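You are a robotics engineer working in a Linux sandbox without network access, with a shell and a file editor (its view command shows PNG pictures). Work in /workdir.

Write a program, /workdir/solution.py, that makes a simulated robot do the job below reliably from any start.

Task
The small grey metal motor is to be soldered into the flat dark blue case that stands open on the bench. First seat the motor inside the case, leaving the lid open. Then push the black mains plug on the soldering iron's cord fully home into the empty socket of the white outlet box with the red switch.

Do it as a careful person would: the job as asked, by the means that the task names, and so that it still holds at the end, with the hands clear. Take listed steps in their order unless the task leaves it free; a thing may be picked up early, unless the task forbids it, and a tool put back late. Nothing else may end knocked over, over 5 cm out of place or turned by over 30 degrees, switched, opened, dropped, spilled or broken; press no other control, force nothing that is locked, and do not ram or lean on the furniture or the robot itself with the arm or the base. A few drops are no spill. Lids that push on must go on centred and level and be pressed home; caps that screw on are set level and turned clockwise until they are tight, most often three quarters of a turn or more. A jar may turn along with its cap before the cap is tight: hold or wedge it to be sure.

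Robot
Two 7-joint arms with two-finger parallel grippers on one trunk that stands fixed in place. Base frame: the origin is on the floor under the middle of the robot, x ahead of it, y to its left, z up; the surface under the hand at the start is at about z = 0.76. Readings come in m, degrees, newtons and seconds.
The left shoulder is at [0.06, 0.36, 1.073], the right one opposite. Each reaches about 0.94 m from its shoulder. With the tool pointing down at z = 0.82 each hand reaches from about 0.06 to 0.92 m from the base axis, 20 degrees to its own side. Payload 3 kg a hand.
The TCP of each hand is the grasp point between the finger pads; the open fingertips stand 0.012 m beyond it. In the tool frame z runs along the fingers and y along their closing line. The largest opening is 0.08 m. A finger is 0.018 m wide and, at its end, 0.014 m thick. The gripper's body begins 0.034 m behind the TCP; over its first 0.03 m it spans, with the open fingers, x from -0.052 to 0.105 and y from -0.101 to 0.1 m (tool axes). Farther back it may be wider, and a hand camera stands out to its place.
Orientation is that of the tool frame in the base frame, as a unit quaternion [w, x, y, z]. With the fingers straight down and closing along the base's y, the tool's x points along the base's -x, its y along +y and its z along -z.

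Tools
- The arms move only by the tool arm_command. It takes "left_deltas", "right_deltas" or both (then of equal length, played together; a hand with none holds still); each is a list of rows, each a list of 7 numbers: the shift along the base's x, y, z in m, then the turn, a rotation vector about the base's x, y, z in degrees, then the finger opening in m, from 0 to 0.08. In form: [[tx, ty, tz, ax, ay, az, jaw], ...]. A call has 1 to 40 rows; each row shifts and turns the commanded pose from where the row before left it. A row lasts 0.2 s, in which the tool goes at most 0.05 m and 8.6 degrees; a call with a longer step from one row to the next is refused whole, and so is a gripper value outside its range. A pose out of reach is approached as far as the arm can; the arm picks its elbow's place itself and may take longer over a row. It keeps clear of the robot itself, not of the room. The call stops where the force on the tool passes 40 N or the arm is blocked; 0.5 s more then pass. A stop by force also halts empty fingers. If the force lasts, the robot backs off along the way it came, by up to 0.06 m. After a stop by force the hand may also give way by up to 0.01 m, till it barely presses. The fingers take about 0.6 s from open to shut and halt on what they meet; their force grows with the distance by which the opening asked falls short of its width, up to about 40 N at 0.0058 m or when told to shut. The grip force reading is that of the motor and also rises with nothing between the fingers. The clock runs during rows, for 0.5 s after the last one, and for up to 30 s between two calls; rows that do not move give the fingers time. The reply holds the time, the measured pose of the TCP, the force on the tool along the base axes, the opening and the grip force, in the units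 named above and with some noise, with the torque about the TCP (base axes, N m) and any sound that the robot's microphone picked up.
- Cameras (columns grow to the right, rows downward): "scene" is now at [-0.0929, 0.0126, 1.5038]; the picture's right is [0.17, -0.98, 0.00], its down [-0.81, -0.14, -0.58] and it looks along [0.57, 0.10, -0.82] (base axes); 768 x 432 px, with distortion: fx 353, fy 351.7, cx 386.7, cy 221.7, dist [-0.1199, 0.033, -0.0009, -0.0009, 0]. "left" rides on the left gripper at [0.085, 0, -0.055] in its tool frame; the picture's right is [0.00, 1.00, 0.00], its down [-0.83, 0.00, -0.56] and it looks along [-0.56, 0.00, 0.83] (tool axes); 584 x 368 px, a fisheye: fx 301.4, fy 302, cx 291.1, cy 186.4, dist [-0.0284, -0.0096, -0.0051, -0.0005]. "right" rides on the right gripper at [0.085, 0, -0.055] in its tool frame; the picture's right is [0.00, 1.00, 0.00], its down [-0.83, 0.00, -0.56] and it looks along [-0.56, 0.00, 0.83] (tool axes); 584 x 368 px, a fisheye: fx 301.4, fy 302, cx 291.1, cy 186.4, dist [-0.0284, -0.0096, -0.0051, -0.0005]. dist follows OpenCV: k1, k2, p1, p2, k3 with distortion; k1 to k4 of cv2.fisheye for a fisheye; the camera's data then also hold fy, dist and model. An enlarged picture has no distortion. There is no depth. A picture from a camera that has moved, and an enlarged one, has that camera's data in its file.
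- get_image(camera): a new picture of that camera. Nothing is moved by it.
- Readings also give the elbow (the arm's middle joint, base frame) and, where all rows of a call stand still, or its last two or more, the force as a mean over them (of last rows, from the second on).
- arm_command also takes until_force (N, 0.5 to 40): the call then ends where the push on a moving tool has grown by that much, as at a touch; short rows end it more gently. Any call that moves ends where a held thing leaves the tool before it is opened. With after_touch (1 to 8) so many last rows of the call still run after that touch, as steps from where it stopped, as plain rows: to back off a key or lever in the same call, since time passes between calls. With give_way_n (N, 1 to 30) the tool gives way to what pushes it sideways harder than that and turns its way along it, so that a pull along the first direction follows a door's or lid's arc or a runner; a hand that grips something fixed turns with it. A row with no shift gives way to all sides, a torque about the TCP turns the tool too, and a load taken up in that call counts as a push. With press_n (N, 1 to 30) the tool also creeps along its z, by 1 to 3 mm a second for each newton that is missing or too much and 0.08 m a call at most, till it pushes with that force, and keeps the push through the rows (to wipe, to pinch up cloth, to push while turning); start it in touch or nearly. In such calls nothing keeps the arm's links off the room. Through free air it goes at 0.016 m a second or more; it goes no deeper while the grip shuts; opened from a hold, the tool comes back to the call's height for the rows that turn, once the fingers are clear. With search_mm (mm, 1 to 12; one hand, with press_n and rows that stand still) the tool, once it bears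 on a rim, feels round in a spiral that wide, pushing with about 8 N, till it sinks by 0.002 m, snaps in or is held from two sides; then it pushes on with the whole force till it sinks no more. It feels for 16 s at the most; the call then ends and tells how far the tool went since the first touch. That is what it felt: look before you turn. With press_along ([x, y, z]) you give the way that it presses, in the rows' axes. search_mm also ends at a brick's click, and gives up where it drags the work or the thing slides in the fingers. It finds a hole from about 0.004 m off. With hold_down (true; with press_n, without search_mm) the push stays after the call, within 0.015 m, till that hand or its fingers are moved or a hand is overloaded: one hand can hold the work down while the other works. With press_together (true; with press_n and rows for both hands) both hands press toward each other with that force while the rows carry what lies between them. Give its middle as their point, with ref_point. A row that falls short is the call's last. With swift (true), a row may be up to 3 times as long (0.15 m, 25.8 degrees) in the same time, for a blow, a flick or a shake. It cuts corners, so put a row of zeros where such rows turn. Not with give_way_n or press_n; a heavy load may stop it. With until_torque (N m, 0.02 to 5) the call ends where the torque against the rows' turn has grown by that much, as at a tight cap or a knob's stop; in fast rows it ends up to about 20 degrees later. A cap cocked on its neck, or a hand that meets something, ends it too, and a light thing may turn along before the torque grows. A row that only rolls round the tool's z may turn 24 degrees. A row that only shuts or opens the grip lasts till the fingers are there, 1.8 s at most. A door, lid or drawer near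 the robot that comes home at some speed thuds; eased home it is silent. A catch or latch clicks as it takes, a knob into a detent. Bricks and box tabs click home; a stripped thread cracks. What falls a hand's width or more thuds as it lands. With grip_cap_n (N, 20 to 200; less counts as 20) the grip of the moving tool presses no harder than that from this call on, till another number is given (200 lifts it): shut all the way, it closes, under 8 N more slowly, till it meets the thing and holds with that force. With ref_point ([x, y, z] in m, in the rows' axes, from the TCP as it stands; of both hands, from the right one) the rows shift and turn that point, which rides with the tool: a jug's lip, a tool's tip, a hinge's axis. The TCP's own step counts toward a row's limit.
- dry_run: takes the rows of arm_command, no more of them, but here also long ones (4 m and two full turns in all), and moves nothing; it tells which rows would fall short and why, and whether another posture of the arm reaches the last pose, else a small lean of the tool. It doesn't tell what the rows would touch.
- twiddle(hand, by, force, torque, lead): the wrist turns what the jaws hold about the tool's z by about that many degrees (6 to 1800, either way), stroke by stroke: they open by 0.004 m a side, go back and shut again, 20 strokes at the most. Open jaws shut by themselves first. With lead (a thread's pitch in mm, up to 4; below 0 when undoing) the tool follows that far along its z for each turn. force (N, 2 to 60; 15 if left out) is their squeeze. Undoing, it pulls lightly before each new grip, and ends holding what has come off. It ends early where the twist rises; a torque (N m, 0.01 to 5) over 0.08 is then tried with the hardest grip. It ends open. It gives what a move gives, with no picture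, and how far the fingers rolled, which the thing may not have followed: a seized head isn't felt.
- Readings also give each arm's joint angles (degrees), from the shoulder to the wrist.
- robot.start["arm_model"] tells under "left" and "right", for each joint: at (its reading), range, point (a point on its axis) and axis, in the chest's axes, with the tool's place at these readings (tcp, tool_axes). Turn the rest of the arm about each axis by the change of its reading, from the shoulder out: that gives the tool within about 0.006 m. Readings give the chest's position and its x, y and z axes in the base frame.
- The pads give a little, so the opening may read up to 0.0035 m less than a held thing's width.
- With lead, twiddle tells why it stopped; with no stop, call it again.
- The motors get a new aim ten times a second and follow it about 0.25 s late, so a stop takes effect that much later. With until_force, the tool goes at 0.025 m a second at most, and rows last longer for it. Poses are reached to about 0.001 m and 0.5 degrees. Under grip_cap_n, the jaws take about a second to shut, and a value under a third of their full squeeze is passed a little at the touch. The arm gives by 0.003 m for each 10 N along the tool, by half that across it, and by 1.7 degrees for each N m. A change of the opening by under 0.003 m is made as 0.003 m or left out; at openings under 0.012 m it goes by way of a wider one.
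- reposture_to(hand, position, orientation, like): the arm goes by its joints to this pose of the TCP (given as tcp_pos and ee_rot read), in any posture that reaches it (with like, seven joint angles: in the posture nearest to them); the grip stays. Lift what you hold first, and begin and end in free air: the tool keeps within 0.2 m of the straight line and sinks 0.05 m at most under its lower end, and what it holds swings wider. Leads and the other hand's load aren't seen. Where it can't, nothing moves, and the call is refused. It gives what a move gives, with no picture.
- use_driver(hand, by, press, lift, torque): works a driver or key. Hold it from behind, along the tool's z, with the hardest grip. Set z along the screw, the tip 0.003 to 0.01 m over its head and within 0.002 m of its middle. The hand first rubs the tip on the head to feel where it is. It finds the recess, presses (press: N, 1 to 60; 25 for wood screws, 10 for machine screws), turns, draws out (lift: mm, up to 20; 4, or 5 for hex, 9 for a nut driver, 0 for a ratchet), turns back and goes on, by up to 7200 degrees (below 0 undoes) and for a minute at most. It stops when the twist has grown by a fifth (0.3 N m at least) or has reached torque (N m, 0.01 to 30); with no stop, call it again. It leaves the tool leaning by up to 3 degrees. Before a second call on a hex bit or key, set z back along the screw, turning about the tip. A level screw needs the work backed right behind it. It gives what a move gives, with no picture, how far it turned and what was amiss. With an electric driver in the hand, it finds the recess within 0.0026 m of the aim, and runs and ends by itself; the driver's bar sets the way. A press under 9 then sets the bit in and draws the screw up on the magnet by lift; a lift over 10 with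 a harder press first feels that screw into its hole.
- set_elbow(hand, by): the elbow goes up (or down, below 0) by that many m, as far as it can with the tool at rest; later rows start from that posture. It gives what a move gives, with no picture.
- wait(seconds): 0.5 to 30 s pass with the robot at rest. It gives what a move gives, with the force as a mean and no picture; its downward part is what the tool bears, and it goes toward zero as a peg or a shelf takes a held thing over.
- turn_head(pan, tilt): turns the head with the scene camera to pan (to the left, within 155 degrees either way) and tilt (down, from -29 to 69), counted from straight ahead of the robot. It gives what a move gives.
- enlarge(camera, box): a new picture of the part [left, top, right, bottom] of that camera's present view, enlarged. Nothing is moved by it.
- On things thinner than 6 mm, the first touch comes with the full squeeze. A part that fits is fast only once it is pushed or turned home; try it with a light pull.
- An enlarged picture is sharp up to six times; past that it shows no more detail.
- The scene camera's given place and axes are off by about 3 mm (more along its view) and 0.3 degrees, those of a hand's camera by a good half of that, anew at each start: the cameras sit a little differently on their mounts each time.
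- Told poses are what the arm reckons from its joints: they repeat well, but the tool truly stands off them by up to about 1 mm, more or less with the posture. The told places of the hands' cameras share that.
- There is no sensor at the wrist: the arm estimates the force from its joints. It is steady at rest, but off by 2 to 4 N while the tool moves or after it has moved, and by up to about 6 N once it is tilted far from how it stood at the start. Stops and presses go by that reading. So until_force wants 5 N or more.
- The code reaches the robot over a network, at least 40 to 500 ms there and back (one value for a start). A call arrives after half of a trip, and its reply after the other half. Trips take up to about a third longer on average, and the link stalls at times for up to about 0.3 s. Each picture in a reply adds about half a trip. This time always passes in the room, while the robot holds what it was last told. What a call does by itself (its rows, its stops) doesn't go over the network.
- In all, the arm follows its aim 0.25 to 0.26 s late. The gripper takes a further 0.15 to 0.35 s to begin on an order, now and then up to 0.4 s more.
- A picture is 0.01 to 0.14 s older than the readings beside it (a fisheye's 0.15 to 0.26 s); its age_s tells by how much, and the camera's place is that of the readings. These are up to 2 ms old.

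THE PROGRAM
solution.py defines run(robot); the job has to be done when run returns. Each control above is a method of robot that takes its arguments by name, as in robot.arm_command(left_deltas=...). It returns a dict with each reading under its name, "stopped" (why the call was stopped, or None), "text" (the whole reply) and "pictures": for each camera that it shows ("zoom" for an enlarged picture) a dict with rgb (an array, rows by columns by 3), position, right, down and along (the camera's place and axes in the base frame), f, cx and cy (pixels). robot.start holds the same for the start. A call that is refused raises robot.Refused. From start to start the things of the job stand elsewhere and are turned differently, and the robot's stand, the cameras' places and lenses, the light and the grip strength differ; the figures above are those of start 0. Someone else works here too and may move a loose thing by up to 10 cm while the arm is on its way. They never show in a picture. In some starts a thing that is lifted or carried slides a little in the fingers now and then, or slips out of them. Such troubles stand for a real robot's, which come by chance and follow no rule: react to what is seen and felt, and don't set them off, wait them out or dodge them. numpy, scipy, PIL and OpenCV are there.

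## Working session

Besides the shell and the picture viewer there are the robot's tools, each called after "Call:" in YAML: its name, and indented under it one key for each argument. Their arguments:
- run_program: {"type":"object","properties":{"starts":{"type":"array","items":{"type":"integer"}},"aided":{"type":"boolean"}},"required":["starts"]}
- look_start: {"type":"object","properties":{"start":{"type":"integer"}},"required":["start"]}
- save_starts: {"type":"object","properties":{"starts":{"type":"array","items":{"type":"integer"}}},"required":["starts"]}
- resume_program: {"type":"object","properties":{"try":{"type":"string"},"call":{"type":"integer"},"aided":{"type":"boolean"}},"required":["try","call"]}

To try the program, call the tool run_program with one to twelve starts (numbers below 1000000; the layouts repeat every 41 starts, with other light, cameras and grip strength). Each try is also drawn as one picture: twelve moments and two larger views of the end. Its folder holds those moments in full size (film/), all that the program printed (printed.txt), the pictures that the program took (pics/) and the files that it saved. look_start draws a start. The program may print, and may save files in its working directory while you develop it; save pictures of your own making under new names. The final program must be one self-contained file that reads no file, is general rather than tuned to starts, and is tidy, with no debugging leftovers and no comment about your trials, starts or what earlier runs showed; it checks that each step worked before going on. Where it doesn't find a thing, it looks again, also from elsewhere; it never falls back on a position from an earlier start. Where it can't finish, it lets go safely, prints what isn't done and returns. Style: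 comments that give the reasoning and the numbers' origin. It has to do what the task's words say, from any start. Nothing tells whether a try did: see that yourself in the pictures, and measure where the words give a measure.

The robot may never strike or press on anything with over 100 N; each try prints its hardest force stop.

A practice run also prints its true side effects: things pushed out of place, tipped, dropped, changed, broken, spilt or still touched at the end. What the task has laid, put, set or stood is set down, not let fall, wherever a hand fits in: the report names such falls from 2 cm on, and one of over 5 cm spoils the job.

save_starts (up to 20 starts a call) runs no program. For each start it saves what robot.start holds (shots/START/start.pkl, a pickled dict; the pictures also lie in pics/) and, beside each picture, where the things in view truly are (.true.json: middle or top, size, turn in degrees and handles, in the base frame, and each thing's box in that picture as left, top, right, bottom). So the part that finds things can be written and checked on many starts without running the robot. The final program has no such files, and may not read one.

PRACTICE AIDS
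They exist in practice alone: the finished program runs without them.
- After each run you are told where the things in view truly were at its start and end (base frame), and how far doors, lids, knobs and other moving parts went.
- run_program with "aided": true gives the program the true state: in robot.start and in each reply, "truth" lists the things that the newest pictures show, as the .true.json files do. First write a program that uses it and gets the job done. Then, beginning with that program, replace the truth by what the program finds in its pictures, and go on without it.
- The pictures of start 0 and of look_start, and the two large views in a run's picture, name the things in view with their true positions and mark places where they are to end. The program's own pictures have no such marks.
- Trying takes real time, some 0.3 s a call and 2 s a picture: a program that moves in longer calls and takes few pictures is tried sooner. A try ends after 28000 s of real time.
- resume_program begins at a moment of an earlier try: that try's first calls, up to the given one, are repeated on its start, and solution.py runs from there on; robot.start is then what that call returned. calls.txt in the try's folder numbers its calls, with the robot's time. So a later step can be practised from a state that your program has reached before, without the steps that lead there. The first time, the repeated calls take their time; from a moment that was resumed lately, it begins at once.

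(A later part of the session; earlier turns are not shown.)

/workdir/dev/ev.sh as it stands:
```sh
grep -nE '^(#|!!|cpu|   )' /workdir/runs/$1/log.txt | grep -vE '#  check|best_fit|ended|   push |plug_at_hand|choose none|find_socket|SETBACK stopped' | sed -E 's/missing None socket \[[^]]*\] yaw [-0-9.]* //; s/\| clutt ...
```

View /workdir/runs/024_start69/film.png

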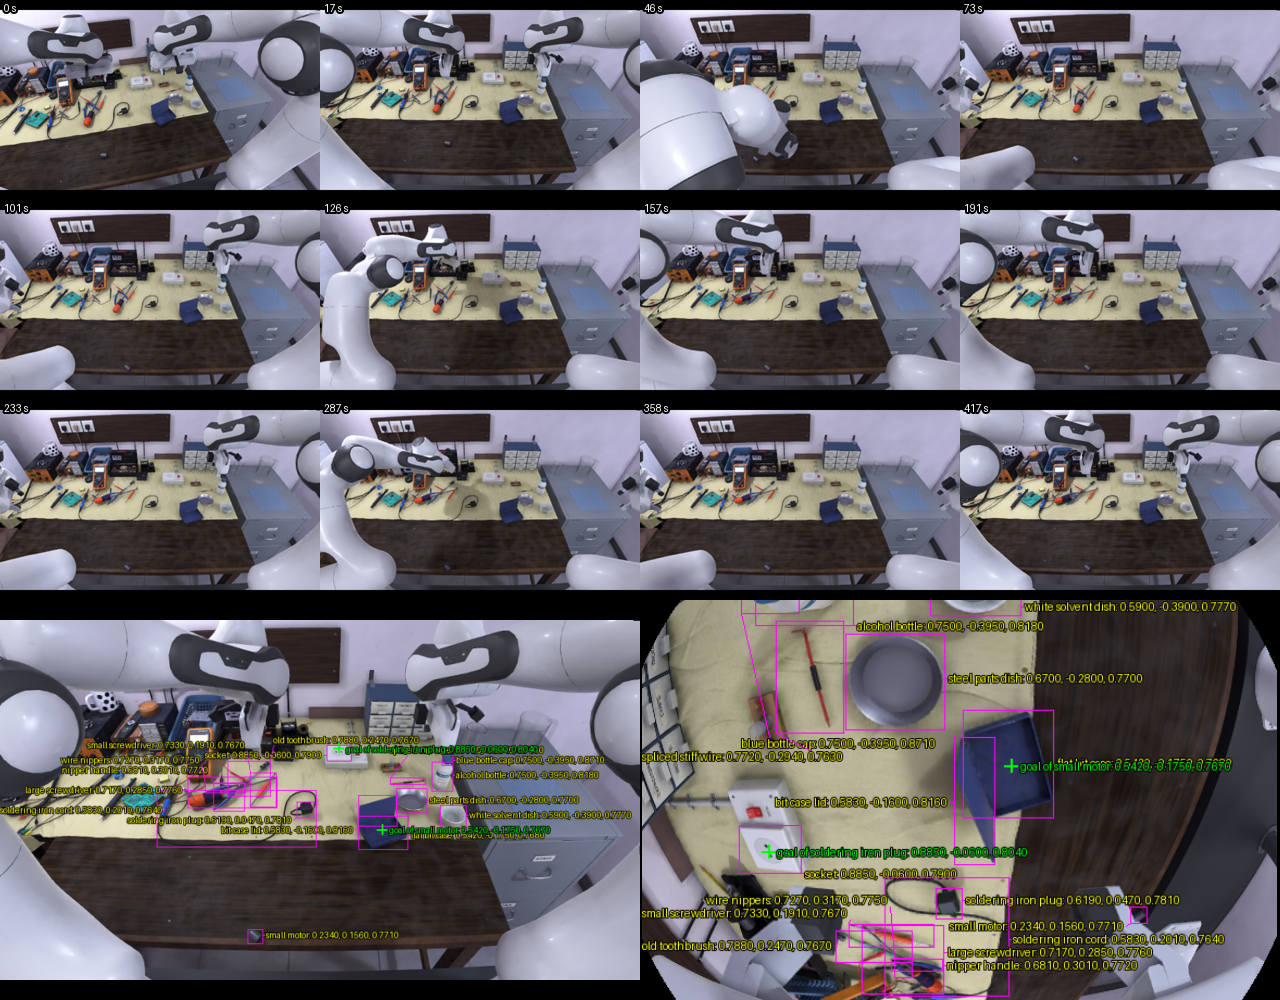

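```bash
cd /workdir && grep -E '^#|^!!' runs/024_start56/log.txt | grep -vE 'ended|case|best_fit motor|check motor' | sed -E 's/socket \[[^]]*\] yaw [-0-9.]* //; s/\| M [^|]*//; s/\| clutter.*//; s/np.float64//g; s/; the comm.*//' | cut -c1-140 | sed -n '5,75p'
```

```text
# choose left 1.24 0.04 [ 76. -20.] [241. -20.] aside None 0.6s
!! 39 arm_command ['stopped in row 10 (left hand): the held thing left the tool
# seat_motor [] SETBACK stopped in row 10 (left hand): the held thing left the tool
# best_fit plug at [0.72, 0.007, 0.79] match 0.78 seen 0.430 n3 err [-0.1, -1.2, -0.1] yaw -0.3 tilt -0,12/12 1.9s
# survey missing None | P [-0.1, -1.2, -0.1] yaw -0.3 tilt -0,12/12 
# choose left 0.46 0.04 [286. -20.] [241. -20.] aside None 0.7s
# choose left 0.34 0.04 [286. -20.] [241. -20.] aside None 0.8s
# best_fit plug at [0.719, 0.007, 0.79] match 0.78 seen 0.430 n3 err [-0.1, -1.2, -0.0] yaw -0.2 tilt -0,12/12 1.4s
# survey missing None | P [-0.1, -1.2, -0.0] yaw -0.2 tilt -0,12/12 
# choose left 3.12 0.056 [36.  0.] [36.  0.] aside ((179.73657057186608), 10) 0.1s
#  check plug match 0.98 seen 0.152 shift 2.4 known-err [-0.1, -1.2, -0.0] yaw -0.2 tilt -0,12/12
# best_fit plug at [0.719, 0.007, 0.79] match 0.83 seen 0.584 n4 err [-0.6, -1.1, -0.3] yaw -0.4 tilt 0,12/12 0.1s
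# choose left 3.00 0.056 [36.  0.] [36.  0.] aside ((179.7639192784809), 10) 0.1s
#  check plug match 0.96 seen 0.146 shift 1.2 known-err [-0.6, -1.1, -0.3] yaw -0.4 tilt 0,12/12
# choose left -4.86 0.0 False [180.  10.] aside None 0.1s
# best_fit plug at [0.527, -0.009, 0.777] match 0.90 seen 0.570 n3 err [0.1, -0.7, -0.4] yaw -137.4 tilt 90,4/90 1.6s
# survey missing None | P [0.1, -0.7, -0.4] yaw -137.4 tilt 90,4/90 
# choose left 3.42 0.056 [207. -20.] [207. -20.] aside ((269.76340473455207), 55) 0.2s
#  check plug match 0.94 seen 0.178 shift 2.2 known-err [0.1, -0.7, -0.4] yaw -137.4 tilt 90,4/90
# best_fit plug at [0.527, -0.008, 0.777] match 0.90 seen 0.748 n4 err [0.5, -0.2, -0.1] yaw -136.7 tilt 90,4/90 0.1s
# choose left 3.30 0.056 [207. -20.] [207. -20.] aside ((269.7293720416999), 55) 0.2s
#  check plug match 0.97 seen 0.164 shift 0.9 known-err [0.5, -0.2, -0.1] yaw -117.7 tilt 90,4/90
!! 145 arm_command ['stopped in row 6 (left hand): the held thing left the tool
# plug_in [] SETBACK stopped in row 6 (left hand): the held thing left the tool
# best_fit plug at [0.528, -0.018, 0.776] match 0.89 seen 0.570 n3 err [-0.5, 0.1, -0.5] yaw -156.2 tilt 90,-3/90 1.6s
# survey missing None | P [-0.5, 0.1, -0.5] yaw -156.2 tilt 90,-3/90 
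# choose left 3.42 0.056 [203. -20.] [203. -20.] aside ((269.76186438060694), 55) 0.2s
#  check plug match 0.97 seen 0.178 shift 2.0 known-err [-0.5, 0.1, -0.5] yaw -156.2 tilt 90,-3/90
# best_fit plug at [0.528, -0.017, 0.777] match 0.90 seen 0.748 n4 err [-0.2, 0.6, -0.3] yaw -155.8 tilt 90,-2/90 0.1s
# choose left 3.30 0.056 [203. -20.] [203. -20.] aside ((269.7785283160981), 55) 0.2s
#  check plug match 0.96 seen 0.162 shift 1.4 known-err [-0.2, 0.6, -0.3] yaw -155.8 tilt 90,-2/90
# choose left -4.97 0.0 False [270.  55.] aside None 0.1s
# best_fit plug at [0.928, 0.206, 0.788] match 0.61 seen 0.210 n3 err [464.3, 352.7, 4.2] yaw -105.8 tilt 30,-35/90 1.4s
# best_fit plug at [0.84, 0.205, 0.777] match 0.41 seen 0.402 n3 err [363.0, 347.4, -1.5] yaw -27.0 tilt 6,-83/90 1.4s
# best_fit plug at [0.89, 0.121, 0.778] match 0.51 seen 0.304 n3 err [431.0, 262.0, 1.1] yaw 164.8 tilt -8,-89/90 1.5s
# best_fit plug at [0.464, -0.139, 0.782] match 0.37 seen 0.524 n3 err [-1.3, -5.3, -0.7] yaw 77.6 tilt -22,-51/90 1.6s
# survey missing None | P [464.3, 352.7, 4.2] yaw -105.8 tilt 30,-35/90 
# choose none 0.0s
# choose none 0.0s
# plug_in [] SETBACK found no way to take the plug
# best_fit plug at [0.929, 0.206, 0.787] match 0.63 seen 0.214 n3 err [464.5, 353.5, 3.7] yaw -103.1 tilt 32,-38/90 1.7s
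# best_fit plug at [0.838, 0.205, 0.78] match 0.43 seen 0.406 n3 err [362.7, 349.8, -1.9] yaw -38.1 tilt 13,-61/90 1.4s
# best_fit plug at [0.929, 0.206, 0.787] match 0.62 seen 0.214 n3 err [464.8, 353.6, 3.6] yaw -103.3 tilt 32,-39/90 1.4s
# best_fit plug at [0.889, 0.121, 0.778] match 0.51 seen 0.312 n3 err [430.9, 262.0, 1.1] yaw 164.7 tilt -8,-90/90 1.6s
# best_fit plug at [0.461, -0.148, 0.776] match 0.47 seen 0.556 n3 err [-0.6, -0.0, -0.6] yaw -145.6 tilt 0,-91/90 1.7s
# survey missing None | P [464.5, 353.5, 3.7] yaw -103.1 tilt 32,-38/90 
# choose none 0.0s
# choose none 0.0s
# plug_in [] SETBACK found no way to take the plug
# best_fit plug at [0.928, 0.207, 0.788] match 0.61 seen 0.216 n3 err [464.1, 353.3, 4.3] yaw -105.0 tilt 32,-35/90 1.5s
# best_fit plug at [0.838, 0.205, 0.78] match 0.45 seen 0.400 n3 err [363.0, 349.8, -1.9] yaw -39.0 tilt 13,-59/90 1.6s
# best_fit plug at [0.462, -0.149, 0.776] match 0.49 seen 0.550 n3 err [-0.0, -0.7, -0.4] yaw -148.1 tilt 1,-91/90 1.6s
# best_fit plug at [0.889, 0.121, 0.778] match 0.51 seen 0.310 n3 err [430.9, 262.2, 1.2] yaw 165.2 tilt -8,-90/90 1.6s
# best_fit plug at [0.938, 0.211, 0.779] match 0.53 seen 0.224 n3 err [461.0, 350.0, 4.2] yaw -7.8 tilt 8,-103/90 1.5s
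# survey missing None | P [430.9, 262.2, 1.2] yaw 165.2 tilt -8,-90/90 
# choose none 0.0s
# choose left 3.67 0.056 [ 1. 45.] [ 1. 45.] aside ((187.22611058897905), -30) 0.1s
#  check plug match 0.43 seen 0.186 shift 7.1 known-err [430.9, 262.2, 1.2] yaw 165.2 tilt -8,-90/90
# look_closely ['left', 'plug'] SETBACK the plug isn't where it was
# plug_in [] SETBACK the plug isn't where it was
# best_fit plug at [0.89, 0.121, 0.778] match 0.51 seen 0.306 n3 err [431.2, 261.7, 0.8] yaw 164.1 tilt -7,-89/90 1.6s
# best_fit plug at [0.839, 0.205, 0.78] match 0.45 seen 0.408 n3 err [364.2, 349.8, -2.2] yaw -38.9 tilt 12,-59/90 1.6s
# best_fit plug at [0.461, -0.149, 0.776] match 0.49 seen 0.560 n3 err [-0.5, -0.7, -0.7] yaw -146.0 tilt -0,-89/90 1.5s
# best_fit plug at [0.929, 0.207, 0.787] match 0.63 seen 0.214 n3 err [464.7, 354.1, 3.7] yaw -103.0 tilt 32,-38/90 1.5s
# best_fit plug at [0.889, 0.121, 0.778] match 0.51 seen 0.308 n3 err [430.9, 262.1, 1.2] yaw 165.0 tilt -8,-89/90 1.6s
# survey missing None | P [464.7, 354.1, 3.7] yaw -103.0 tilt 32,-38/90 
# choose none 0.0s
# choose none 0.0s
# plug_in [] SETBACK found no way to take the plug
# best_fit plug at [0.928, 0.207, 0.788] match 0.62 seen 0.218 n3 err [463.9, 353.1, 4.3] yaw -104.9 tilt 32,-34/90 1.4s
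# best_fit plug at [0.837, 0.211, 0.778] match 0.40 seen 0.438 n3 err [361.2, 353.9, -3.5] yaw -30.6 tilt 3,-61/90 1.5s
```

View /workdir/runs/024_start56/film.png

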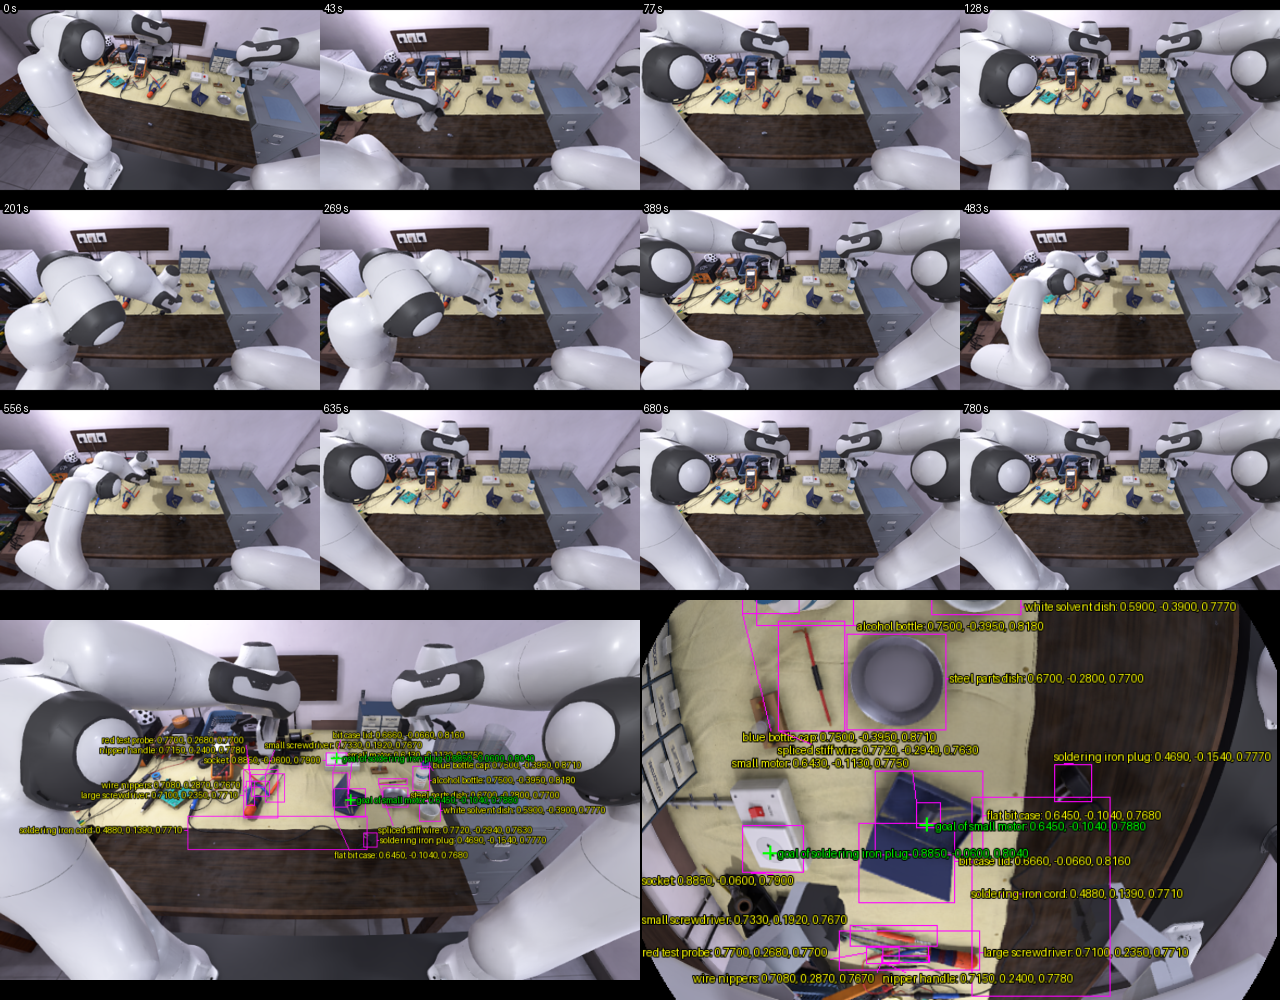

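```bash
cd /workdir && wc -l src/*.py && cat src/a_head.py src/b_fit.py
```

```text
  293 src/a_head.py
  187 src/b_fit.py
  115 src/c_rig.py
  358 src/d_scene.py
   76 src/e_job.py
  610 src/f_steps.py
    4 src/g_run.py
 1643 total
"""Seat the motor in the open case, then push the iron's plug into the socket.

The things are found by colour and placed by fitting their outlines to
pictures from several cameras. Each move is first tried on a model of the arm,
because the light lid stands in the way and the socket lies at the very end of
the arm's reach: it is reached only with the fingers pitched forward. Where the
plug can't be picked up at that pitch, it is picked up more steeply and swung
upright in the fingers by pushing its pins against the outlet's front edge.

Lengths are in m, angles in degrees, forces in N, places in the base frame.
"""
import contextlib
import itertools
from collections import namedtuple

import cv2
import numpy as np
from scipy import ndimage
from scipy.spatial.transform import Rotation as Rot

BENCH = 0.76                # the bench top, as the task gives it
UP = np.array([0.0, 0.0, 1.0])
SIDE = {"left": 1, "right": -1}

# Sizes of the things, measured from close pictures.
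MOTOR_RADIUS, MOTOR_BODY, MOTOR_SHAFT = 0.0104, 0.026, 0.008
MOTOR = np.array([MOTOR_BODY, 2 * MOTOR_RADIUS, 2 * MOTOR_RADIUS])
CASE = np.array([0.078, 0.118, 0.017])      # the hinge runs along its -x edge
CASE_WALL, CASE_FLOOR = 0.002, 0.0045
LID, LID_OPEN = np.r_[CASE[:2], CASE_WALL], 95.0
PLUG = np.array([0.034, 0.034, 0.024])      # cord towards -x, pins down
PLUG_ROUNDING = 0.006
RELIEF_RADIUS, RELIEF_END = 0.0045, (-0.030, 0.0, 0.002)     # the cord's sleeve
PIN_LENGTH, PIN_SPACING, PIN_RADIUS = 0.019, 0.019, 0.002
TIPS = np.array([0.0, 0.0, -PLUG[2] / 2 - PIN_LENGTH])
PLATE_TOP = BENCH + 0.041   # the socket's flat face
PLATE_HALF = 0.042
SWITCH_OFFSET = 0.066       # from the socket's middle to the red switch
OUTLET, OUTLET_MIDDLE = np.array([0.09, 0.146, 0.03]), (0, -0.027, -0.026)      # from the socket

PAD = 0.004                 # the middle of the pads lies this far past the TCP


class Setback(Exception):
    """A step didn't work out; the caller lets go, looks again and retries."""


# --------------------------------------------------------------- geometry
# A hand pose is (x, y, z, heading, pitch, roll) of the middle of the pads.
# With the fingers down, heading is the side where the hand's camera sits;
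# pitch swings the fingertips to that side.

def other(hand):
    return "left" if hand == "right" else "right"


def turn(axes, angles):
    return Rot.from_euler(axes, angles, degrees=True).as_matrix()


def wrap(angle):
    return (angle + 180.0) % 360.0 - 180.0


def bearing(vector):
    return np.degrees(np.arctan2(vector[..., 1], vector[..., 0]))


def level(angle):
    """The level unit vector with that bearing."""
    return turn("z", angle)[..., 0]


def unit(vector):
    return vector / np.linalg.norm(vector, axis=-1, keepdims=True)


def tool_axes(pose):
    return turn("ZXY", pose[..., [3, 5, 4]] + [0, 180, 0])


def pitched(pitch):
    """The tool's axes at that pitch and heading 0."""
    return tool_axes(np.r_[0, 0, 0, 0, pitch, 0.0])


def tool_point(pose):
    return pose[..., :3] - PAD * tool_axes(pose)[..., 2]


def pose_of(point, axes):
    heading, roll, pitch = Rot.from_matrix(axes * [1, -1, -1]).as_euler("ZXY", degrees=True)
    return np.r_[point, heading, -pitch, roll]


def shifted(pose, shift):
    return pose + np.r_[shift, 0, 0, 0]


def raised(pose, height):
    return shifted(pose, UP * max(0.0, height - pose[2]))


def upright(pose):
    return np.r_[pose[:4], 0, 0]


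def sample(route, step, angle):
    """Poses along a route (or a batch of routes), its first one left out."""
    poses = []
    for a, b in zip(route, route[1:]):
        change = b - a
        count = max(1, np.linalg.norm(change[..., :3], axis=-1).max() / step,
                    np.linalg.norm(change[..., 3:], axis=-1).max() / angle)
        poses += list(np.linspace(a, b, int(np.ceil(count)) + 1)[1:])
    return np.array(poses)


def corners(size, middle=(0, 0, 0)):
    return np.array(list(itertools.product((-0.5, 0.5), repeat=3))) * size + middle


def box_skin(size, step=0.007):
    """Points on the faces of a box round the origin."""
    lines = [np.linspace(-1, 1, max(2, int(side / step) + 1)) for side in size]
    grid = np.stack(np.meshgrid(*lines), -1).reshape(-1, 3)
    return grid[np.abs(grid).max(1) == 1] * size / 2


def on_case(case, points):
    """From the case's frame to the base frame; a case is (x, y, yaw, lid)."""
    return points @ turn("z", case[2]).T + [case[0], case[1], BENCH]


def on_lid(case, points):
    """The same from a frame in the middle of the lid."""
    from_hinge = points + [CASE[0] / 2, 0, CASE_WALL / 2]
    return on_case(case, from_hinge @ turn("y", -case[3]).T + [-CASE[0] / 2, 0, CASE[2]])


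def wall_skin(case):
    tray = box_skin(CASE)
    return on_case(case, tray[(np.abs(tray[:, :2]) > CASE[:2] / 2 - 1e-6).any(1)] + UP * CASE[2] / 2)


def lid_skin(case):
    return on_lid(case, box_skin(LID))


def thing_axes(thing):
    """The motor and the plug are (x, y, z, yaw, roll, tilt) of the middle of
    the body. Tilt lifts the motor's shaft, and swings the pins away from the cord."""
    return turn("ZXY", thing[..., 3:] * [1, 1, -1])


# ------------------------------------------------------- the arm as a model

class ArmModel:
    """Kinematics from robot.start["arm_model"], for many postures at once."""

    def __init__(self, model, chest, side):
        self.side = side
        self.zero = np.array(model["at"])
        self.low, self.high = np.array(model["range"]).T + [[3], [-3]]      # 3 degrees to spare
        self.low[3] = 31        # the elbow is straight, and useless, at 27
        self.points = np.array(model["point"]) + chest
        self.axes = unit(np.array(model["axis"]))
        self.tcp = np.array(model["tcp"]) + chest
        self.tool = Rot.from_matrix(np.array(model["tool_axes"]).T).as_matrix()

    def forward(self, joints):
        """The TCP, the tool's axes, and each joint's point and axis."""
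        spin, shift = np.tile(np.eye(3), (len(joints), 1, 1)), np.zeros((len(joints), 3))
        points, axes = [], []
        for j, angle in enumerate(np.radians(joints - self.zero).T):
            points.append(spin @ self.points[j] + shift)
            axes.append(spin @ self.axes[j])
            link = Rot.from_rotvec(axes[j] * angle[:, None])
            spin = link.as_matrix() @ spin
            shift = link.apply(shift - points[j]) + points[j]
        return spin @ self.tcp + shift, spin @ self.tool, np.stack(points, 1), np.stack(axes, 1)

    def follow(self, joints, poses):
        """Postures for the poses by least joint motion, as the robot moves,
        and what is left of the way (a radian counts as 0.3 m)."""
        goal, goal_axes = tool_point(poses), tool_axes(poses)
        for _ in range(6):
            tcp, tool, points, axes = self.forward(joints)
            error = np.c_[goal - tcp, 0.3 * Rot.from_matrix(goal_axes @ tool.swapaxes(1, 2)).as_rotvec()]
            miss = np.linalg.norm(error, axis=1)
            if miss.max() < 3e-4:
                break
            effect = np.concatenate([np.cross(axes, tcp[:, None] - points), 0.3 * axes], 2)
            for _ in range(2):      # the second time without joints at their stops
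                normal = effect.swapaxes(1, 2) @ effect + 1e-4 * np.eye(6)
                step = np.degrees(effect @ np.linalg.solve(normal, error[..., None]))[..., 0]
                stuck = np.where(step < 0, joints <= self.low, joints >= self.high)
                effect = effect * ~stuck[..., None]
            step /= np.maximum(1, np.abs(step).max(1, keepdims=True) / 20)
            joints = np.clip(joints + step, self.low, self.high)
        return joints, miss

    def posture(self, pose):
        """The posture in which the arm arrives at the pose from its start posture."""
        joints, start = self.zero[None], pose_of(self.tcp, self.tool)
        start[3] = 180 * self.side
        for step in sample([start, self.drawn_in(upright(raised(pose, 0.95))), pose], 0.04, 15):
            joints, _ = self.follow(joints, step[None])
        return joints[0]

    def overreach(self, pose):
        """How much too far the pose is. By the model, the wrist lies 0.207 up
        the tool's axis and 0.088 off it, and 0.719 from the shoulder with a
        straight elbow; 0.716 leaves the elbow some 11 degrees of bend."""
        fingers = tool_axes(pose)[:, 2]
        way = tool_point(pose) - 0.207 * fingers - self.points[1]
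        return np.hypot(way @ fingers, np.linalg.norm(np.cross(way, fingers)) - 0.088) - 0.716

    def drawn_in(self, pose):
        """The pose, drawn towards the shoulder until it is easy to reach."""
        inward = unit((self.points[1] - pose[:3]) * [1, 1, 0])
        return shifted(pose, inward * max(0.0, self.overreach(pose) + 0.025))

    def wrist_balls(self, joints):
        """Middles of balls of radius WRIST that cover the wrist and the forearm,
        which bulges towards the other arm."""
        tcp, tool, points, axes = self.forward(joints)
        wrist, inward, back = points[:, 5], -self.side * axes[:, 5], axes[:, 4]
        back = back * np.sign(back[0] @ (points[0, 3] - wrist[0]))
        balls = [wrist + a * inward + b * back for a, b in
                 ((0, 0), (0.04, 0), (0.08, 0), (0.075, 0.07), (0.04, 0.15), (0, 0.23))]
        balls += [tcp - d * tool[..., 2] for d in (0.145, 0.18, 0.215)]
        return np.stack(balls, 1)


WRIST = 0.058           # measured from pictures of the arm


def hand_boxes(gap):
    """The hand as boxes in the tool frame, as rows of (from, to) for x, y and
    z: measured from pictures that one hand took of the other."""
    boxes = [(-0.019, 0.019, -0.104, 0.104, -0.050, -0.033),    # the body
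             (-0.027, 0.027, -0.104, 0.104, -0.075, -0.050),
             (-0.032, 0.032, -0.104, 0.104, -0.155, -0.075),
             (-0.053, -0.027, -0.018, 0.018, -0.086, -0.043),   # its connector
             (0.072, 0.113, -0.016, 0.016, -0.085, -0.045),     # the camera
             (0.030, 0.080, -0.008, 0.008, -0.100, -0.068)]     # its bracket
    for half, inner, outer, z0, z1 in ((0.011, 0.011, 0.027, -0.036, -0.014),
                                       (0.010, 0.008, 0.021, -0.014, -0.006),
                                       (0.009, 0.000, 0.014, -0.006, 0.013)):
        boxes += [(-half, half, gap / 2 + inner, gap / 2 + outer, z0, z1),
                  (-half, half, -gap / 2 - outer, -gap / 2 - inner, z0, z1)]
    return np.array(boxes).reshape(-1, 3, 2)


AMPLE = 0.03            # more room than this makes no difference
OUT_OF_REACH = -1       # the room on a route that the arm can't follow


def hand_room(pose, boxes, obstacles):
    """The least distance from the boxes to the obstacle points, and to the
    bench for all but the fingers."""
    middles, halves = boxes.mean(2), (boxes[..., 1] - boxes[..., 0]) / 2
    axes, tcp = tool_axes(pose), tool_point(pose)
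    heights = tcp[2] + middles @ axes[2] - halves @ np.abs(axes[2]) - BENCH
    room = min(AMPLE, heights[:6].min())
    local = (obstacles - tcp) @ axes
    local = local[((local > boxes[..., 0].min(0) - AMPLE) & (local < boxes[..., 1].max(0) + AMPLE)).all(1)]
    if len(local):
        outside = np.abs(local[:, None] - middles) - halves
        room = min(room, (np.linalg.norm(outside.clip(0), axis=2) + outside.max(2).clip(None, 0)).min())
    return room


def try_routes(model, joints, routes, boxes, obstacles):
    """End postures of the routes, and the least room along each. All routes
    have the same number of waypoints, and each has its own boxes."""
    routes = np.array(routes)
    joints = np.broadcast_to(joints, (len(routes), 7))
    room = np.full(len(routes), AMPLE)
    tall = obstacles[obstacles[:, 2] > BENCH + 0.03][::3]
    for poses in sample(routes.swapaxes(0, 1), 0.02, 10):
        joints, miss = model.follow(joints, poses)
        room[miss > 0.002] = OUT_OF_REACH
        balls = model.wrist_balls(joints)
        for i in np.flatnonzero(room > 0):
            low = balls[i][balls[i][:, 2] < tall[:, 2].max(initial=0) + WRIST + AMPLE]
            if len(low):
                room[i] = min(room[i], np.linalg.norm(low[:, None] - tall, axis=2).min() - WRIST)
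            room[i] = min(room[i], hand_room(poses[i], boxes[i], obstacles))
    return joints, room


# ---------------------------------------------------------------- pictures

def log_colours(rgb):
    """Brightness, redness and blueness as logarithms, so that the exposure,
    which changes with every picture, drops out of the last two."""
    red, green, blue = np.moveaxis(np.log(rgb + 2.0), -1, 0)
    return np.array([(red + green + blue) / 3, red - green, blue - red])


def project(picture, points):
    """Columns and rows of the points in a picture; NaN outside its lens's field."""
    rays = points - picture["position"]
    x, y, z = (rays @ picture[axis] for axis in ("right", "down", "along"))
    k, slant = picture.get("dist"), np.arctan2(np.hypot(x, y), z)
    if picture.get("model") == "fisheye":
        scale = slant * np.polyval([*k[::-1], 1], slant ** 2) / np.hypot(x, y).clip(1e-9)
        u, v, field = x * scale, y * scale, np.radians(55)      # dark corners beyond
    else:
        u, v, field = x / z.clip(1e-3), y / z.clip(1e-3), np.radians(60)
        if picture.get("model") == "radial":
            r2 = u * u + v * v
            scale = np.polyval([k[4], k[1], k[0], 1], r2) + 2 * (k[2] * v + k[3] * u)
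            u, v = u * scale + k[3] * r2, v * scale + k[2] * r2
    pixels = np.array([picture["cx"] + picture["f"] * u, picture["cy"] + picture.get("fy", picture["f"]) * v])
    return np.where(slant < field, pixels, np.nan)


def sample_image(picture, image, points):
    return ndimage.map_coordinates(image, np.nan_to_num(project(picture, points)[::-1], nan=-9), order=1, cval=np.nan)


class Shot:
    """A picture as three measures, each from the yellow mat as that camera sees it.
    cool: 0 on the mat and about that on the wood, 0.27 on white, 0.4 on the motor
    and the plug, 0.55 to 0.9 on the case.
    red: 0.15 on the wood, over 0.6 on the switch.
    shade, the darkness against the 6 cm around: 0.5 in shadows, over 1.1 on the
    plug if it lies on the mat."""

    def __init__(self, camera, picture, tint, target, hands, looseness):
        self.camera, self.picture, self.eye = camera, picture, np.array(picture["position"])
        self.hands, self.looseness = hands, looseness
        self.pixel = np.linalg.norm(target - self.eye) / picture["f"]       # its size at the target
        if picture.get("model") != "fisheye":
            self.pixel *= max(unit(target - self.eye) @ picture["along"], 0.5) ** 1.5
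        self.light, red, blue = log_colours(cv2.GaussianBlur(picture["rgb"].astype(np.float32), (0, 0), 1))
        self.red, self.cool = red - tint[0], blue - tint[1]
        self.shade = ndimage.grey_closing(self.light, round(0.06 / self.pixel) | 1, mode="nearest") - self.light
        not_blue = np.clip((0.7 - self.cool) / 0.2, 0, 1)
        self.looks = {"case": self.cool.clip(0, 0.5),
                      "plug": (self.cool + 0.4 * self.shade).clip(0, 0.8) * not_blue,
                      "motor": (self.cool + 0.2 * self.shade).clip(0, 0.5) * not_blue}

    def at(self, image, points):
        return sample_image(self.picture, image, points)

    def hidden(self, points, blocks, margin=0.003):
        """Which of the points lie behind a hand or a block (origin, axes, boxes)."""
        flat = points.reshape(-1, 3)
        hidden = np.zeros(len(flat), bool)
        for origin, axes, boxes in self.hands + blocks:
            boxes = boxes + [-margin, margin] - ((self.eye - origin) @ axes)[:, None]
            boxes = boxes[(boxes.prod(2) > 0).any(1)]       # not the camera's own housing
            scales = 1 / (axes.T @ (flat - self.eye).T + 1e-12)
            for part in np.array_split(boxes, 1 + len(boxes) * len(flat) // 100000):
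                low, high = part[..., :1] * scales, part[..., 1:] * scales
                enter, leave = np.minimum(low, high).max(1), np.maximum(low, high).min(1)
                hidden |= (enter.clip(0) < leave.clip(None, 1)).any(0)
        return hidden.reshape(points.shape[:-1])


def block(origin, axes, size):
    return origin, axes, np.array([-size / 2, size / 2]).T[None]


# ---------------------------------------------------------- fitting outlines

def rod(radius, start, end):
    """Points round both ends of a cylinder that runs along x or z."""
    ring = radius * level(np.arange(0, 360, 15.0)[:, None])
    if start[0] != end[0]:
        ring = ring[:, ::-1]
    return np.r_[ring + start, ring + end]


def rounded_box(size, radius):
    ball = unit(box_skin(np.ones(3), 0.13))
    return np.sign(ball) * (size / 2 - radius) + radius * ball


# The plug's round edges mirror the bench, so it looks 0.5 mm smaller than it is.
RIGID_PARTS = {
    "motor": [rod(MOTOR_RADIUS, (-MOTOR_BODY / 2, 0, 0), (MOTOR_BODY / 2, 0, 0)),
              rod(0.001, (MOTOR_BODY / 2, 0, 0), (MOTOR_BODY / 2 + MOTOR_SHAFT, 0, 0))],
    "plug": [rounded_box(PLUG - 0.0005, PLUG_ROUNDING),
             rod(RELIEF_RADIUS, (0, 0, RELIEF_END[2]), RELIEF_END),
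             *(rod(PIN_RADIUS, (0, y, 0), (0, y, TIPS[2])) for y in (-PIN_SPACING / 2, PIN_SPACING / 2))]}


def convex_parts(thing, poses):
    """The corners of each part of a thing, in each of the poses."""
    if thing == "case":
        tray, lid = corners(CASE, UP * CASE[2] / 2), corners(LID)
        return [np.array([on_case(case, tray) for case in poses]), np.array([on_lid(case, lid) for case in poses])]
    return [poses[:, None, :3] + part @ thing_axes(poses).swapaxes(1, 2) for part in RIGID_PARTS[thing]]


def outline(parts, eye, step):
    """Points along the outline of the parts as seen from the eye, in each of the
    poses, and the outward normals there. The first pose picks the points."""
    pieces, cones = [], []
    for part in parts:
        middle, rays = part[0].mean(0), part[0] - eye
        ahead, *across = np.linalg.svd([middle - eye])[2]
        flat = rays @ np.transpose(across) / (rays @ ahead)[:, None]
        hull = cv2.convexHull(flat.astype(np.float32), returnPoints=False)[:, 0]
        ring = part[:, np.r_[hull, hull[0]]]
        sides = np.diff(ring, axis=1)
        normals = np.cross(sides[0], unit(rays[hull]))
        ends = np.r_[0, np.cumsum(np.linalg.norm(normals, axis=1))]
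        normals = unit(normals) * np.sign((normals @ (eye - middle)).sum())
        side, share = np.divmod(np.interp(np.arange(0, ends[-1], step), ends, np.arange(len(ends))), 1)
        side = side.astype(int)
        pieces.append((ring[:, side] + sides[:, side] * share[:, None], normals[side]))
        cones.append(normals)
    points, normals = np.concatenate([p for p, _ in pieces], 1), np.concatenate([n for _, n in pieces])
    outer = np.all([((points[0] - eye) @ cone.T).max(1) > -1e-4 for cone in cones], axis=0)
    return points[:, outer], normals[outer]


def find_edges(shot, image, points, normals, window):
    """How far out from each point the image drops within the window, and how
    clearly (0 to 1; NaN outside the picture). A drop of 0.25 is a clear edge."""
    profiles = shot.at(image, points[:, None] + normals[:, None] * np.linspace(-window, window, 12)[:, None])
    outer = profiles[:, -2:].mean(1)
    drop = profiles[:, :2].mean(1) - outer
    share = np.clip((profiles - outer[:, None]) / drop.clip(0.01)[:, None], 0, 1).mean(1)
    offset = 2 * share - 1
    return offset * window * 12 / 11, np.clip(drop / 0.25, 0, 1) * (1 - offset ** 2)


class Fit(namedtuple("Fit", "pose match seen views")):
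    """Seen is the length of outline in view, match the share of it that shows as
    an edge, views the number of shots with 3 cm of it or more."""

    def worth(self):
        return (self.match - 0.3) * self.seen


BROAD, COARSE, FINE = (25, 25, 18, 18, 12), (8, 8, 6, 6, 4, 4, 3), (4, 3, 3, 2, 2, 1.5, 1.5, 1.2, 1.2)     # windows, mm


def fit(thing, start, spread, shots, blocks, windows, floor=None):
    """The pose at which a thing's outline lies on the edges in the shots, by
    Gauss-Newton steps within ever narrower windows. Spread is how sure the start
    is. Besides the pose, each shot has four unknowns: its camera's error of
    place, and up to a pixel by which blur swells the thing. With a floor (a
    height), the thing is drawn to rest on it."""
    count, step = len(start), 0.006 if thing == "case" else 0.002
    state = np.zeros(count + 4 * len(shots))       # in units of each unknown's spread
    for window in windows:
        parts = convex_parts(thing, start + spread * (state[:count] + 0.01 * np.eye(count + 1, count, -1)))
        rows, misses, hits = [np.eye(len(state))], [-state], []
        for shot, own in zip(shots, range(count, len(state), 4)):
            points, normals = outline(parts, shot.eye, step)
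            spots = points[0] + shot.looseness * state[own:own + 3] + shot.pixel * state[own + 3] * normals
            reach = max(window / 1000, 3.5 * shot.pixel)
            offsets, clear = find_edges(shot, shot.looks[thing], spots, normals, reach)
            seen = np.isfinite(clear) & ~shot.hidden(points[0], blocks)
            row = np.zeros((len(spots), len(state)))
            row[:, :count] = ((points[1:] - points[0]) * normals).sum(2).T / 0.01
            row[:, own:own + 3], row[:, own + 3] = shot.looseness * normals, shot.pixel
            weights = clear[seen] / (0.6 * reach)
            rows.append(row[seen] * weights[:, None])
            misses.append(offsets[seen] * weights)
            hits.append(clear[seen])
        if floor is not None:
            lowest = np.concatenate(parts, 1)[..., 2].min(1) - floor
            leeway = np.hypot(0.0015, max(lowest[0], 0) / 2)       # it may lie on the cord or a rim
            rows.append([np.pad((lowest[1:] - lowest[0]) / 0.01, (0, 4 * len(shots))) / leeway])
            misses.append([-lowest[0] / leeway])
        rows = np.concatenate(rows)
        state += np.linalg.solve(rows.T @ rows, rows.T @ np.concatenate(misses))
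    views, hits = sum(len(hit) * step > 0.03 for hit in hits), np.concatenate(hits)
    return Fit(start + spread * state[:count], hits.sum() / max(len(hits), 1), len(hits) * step, views)
```

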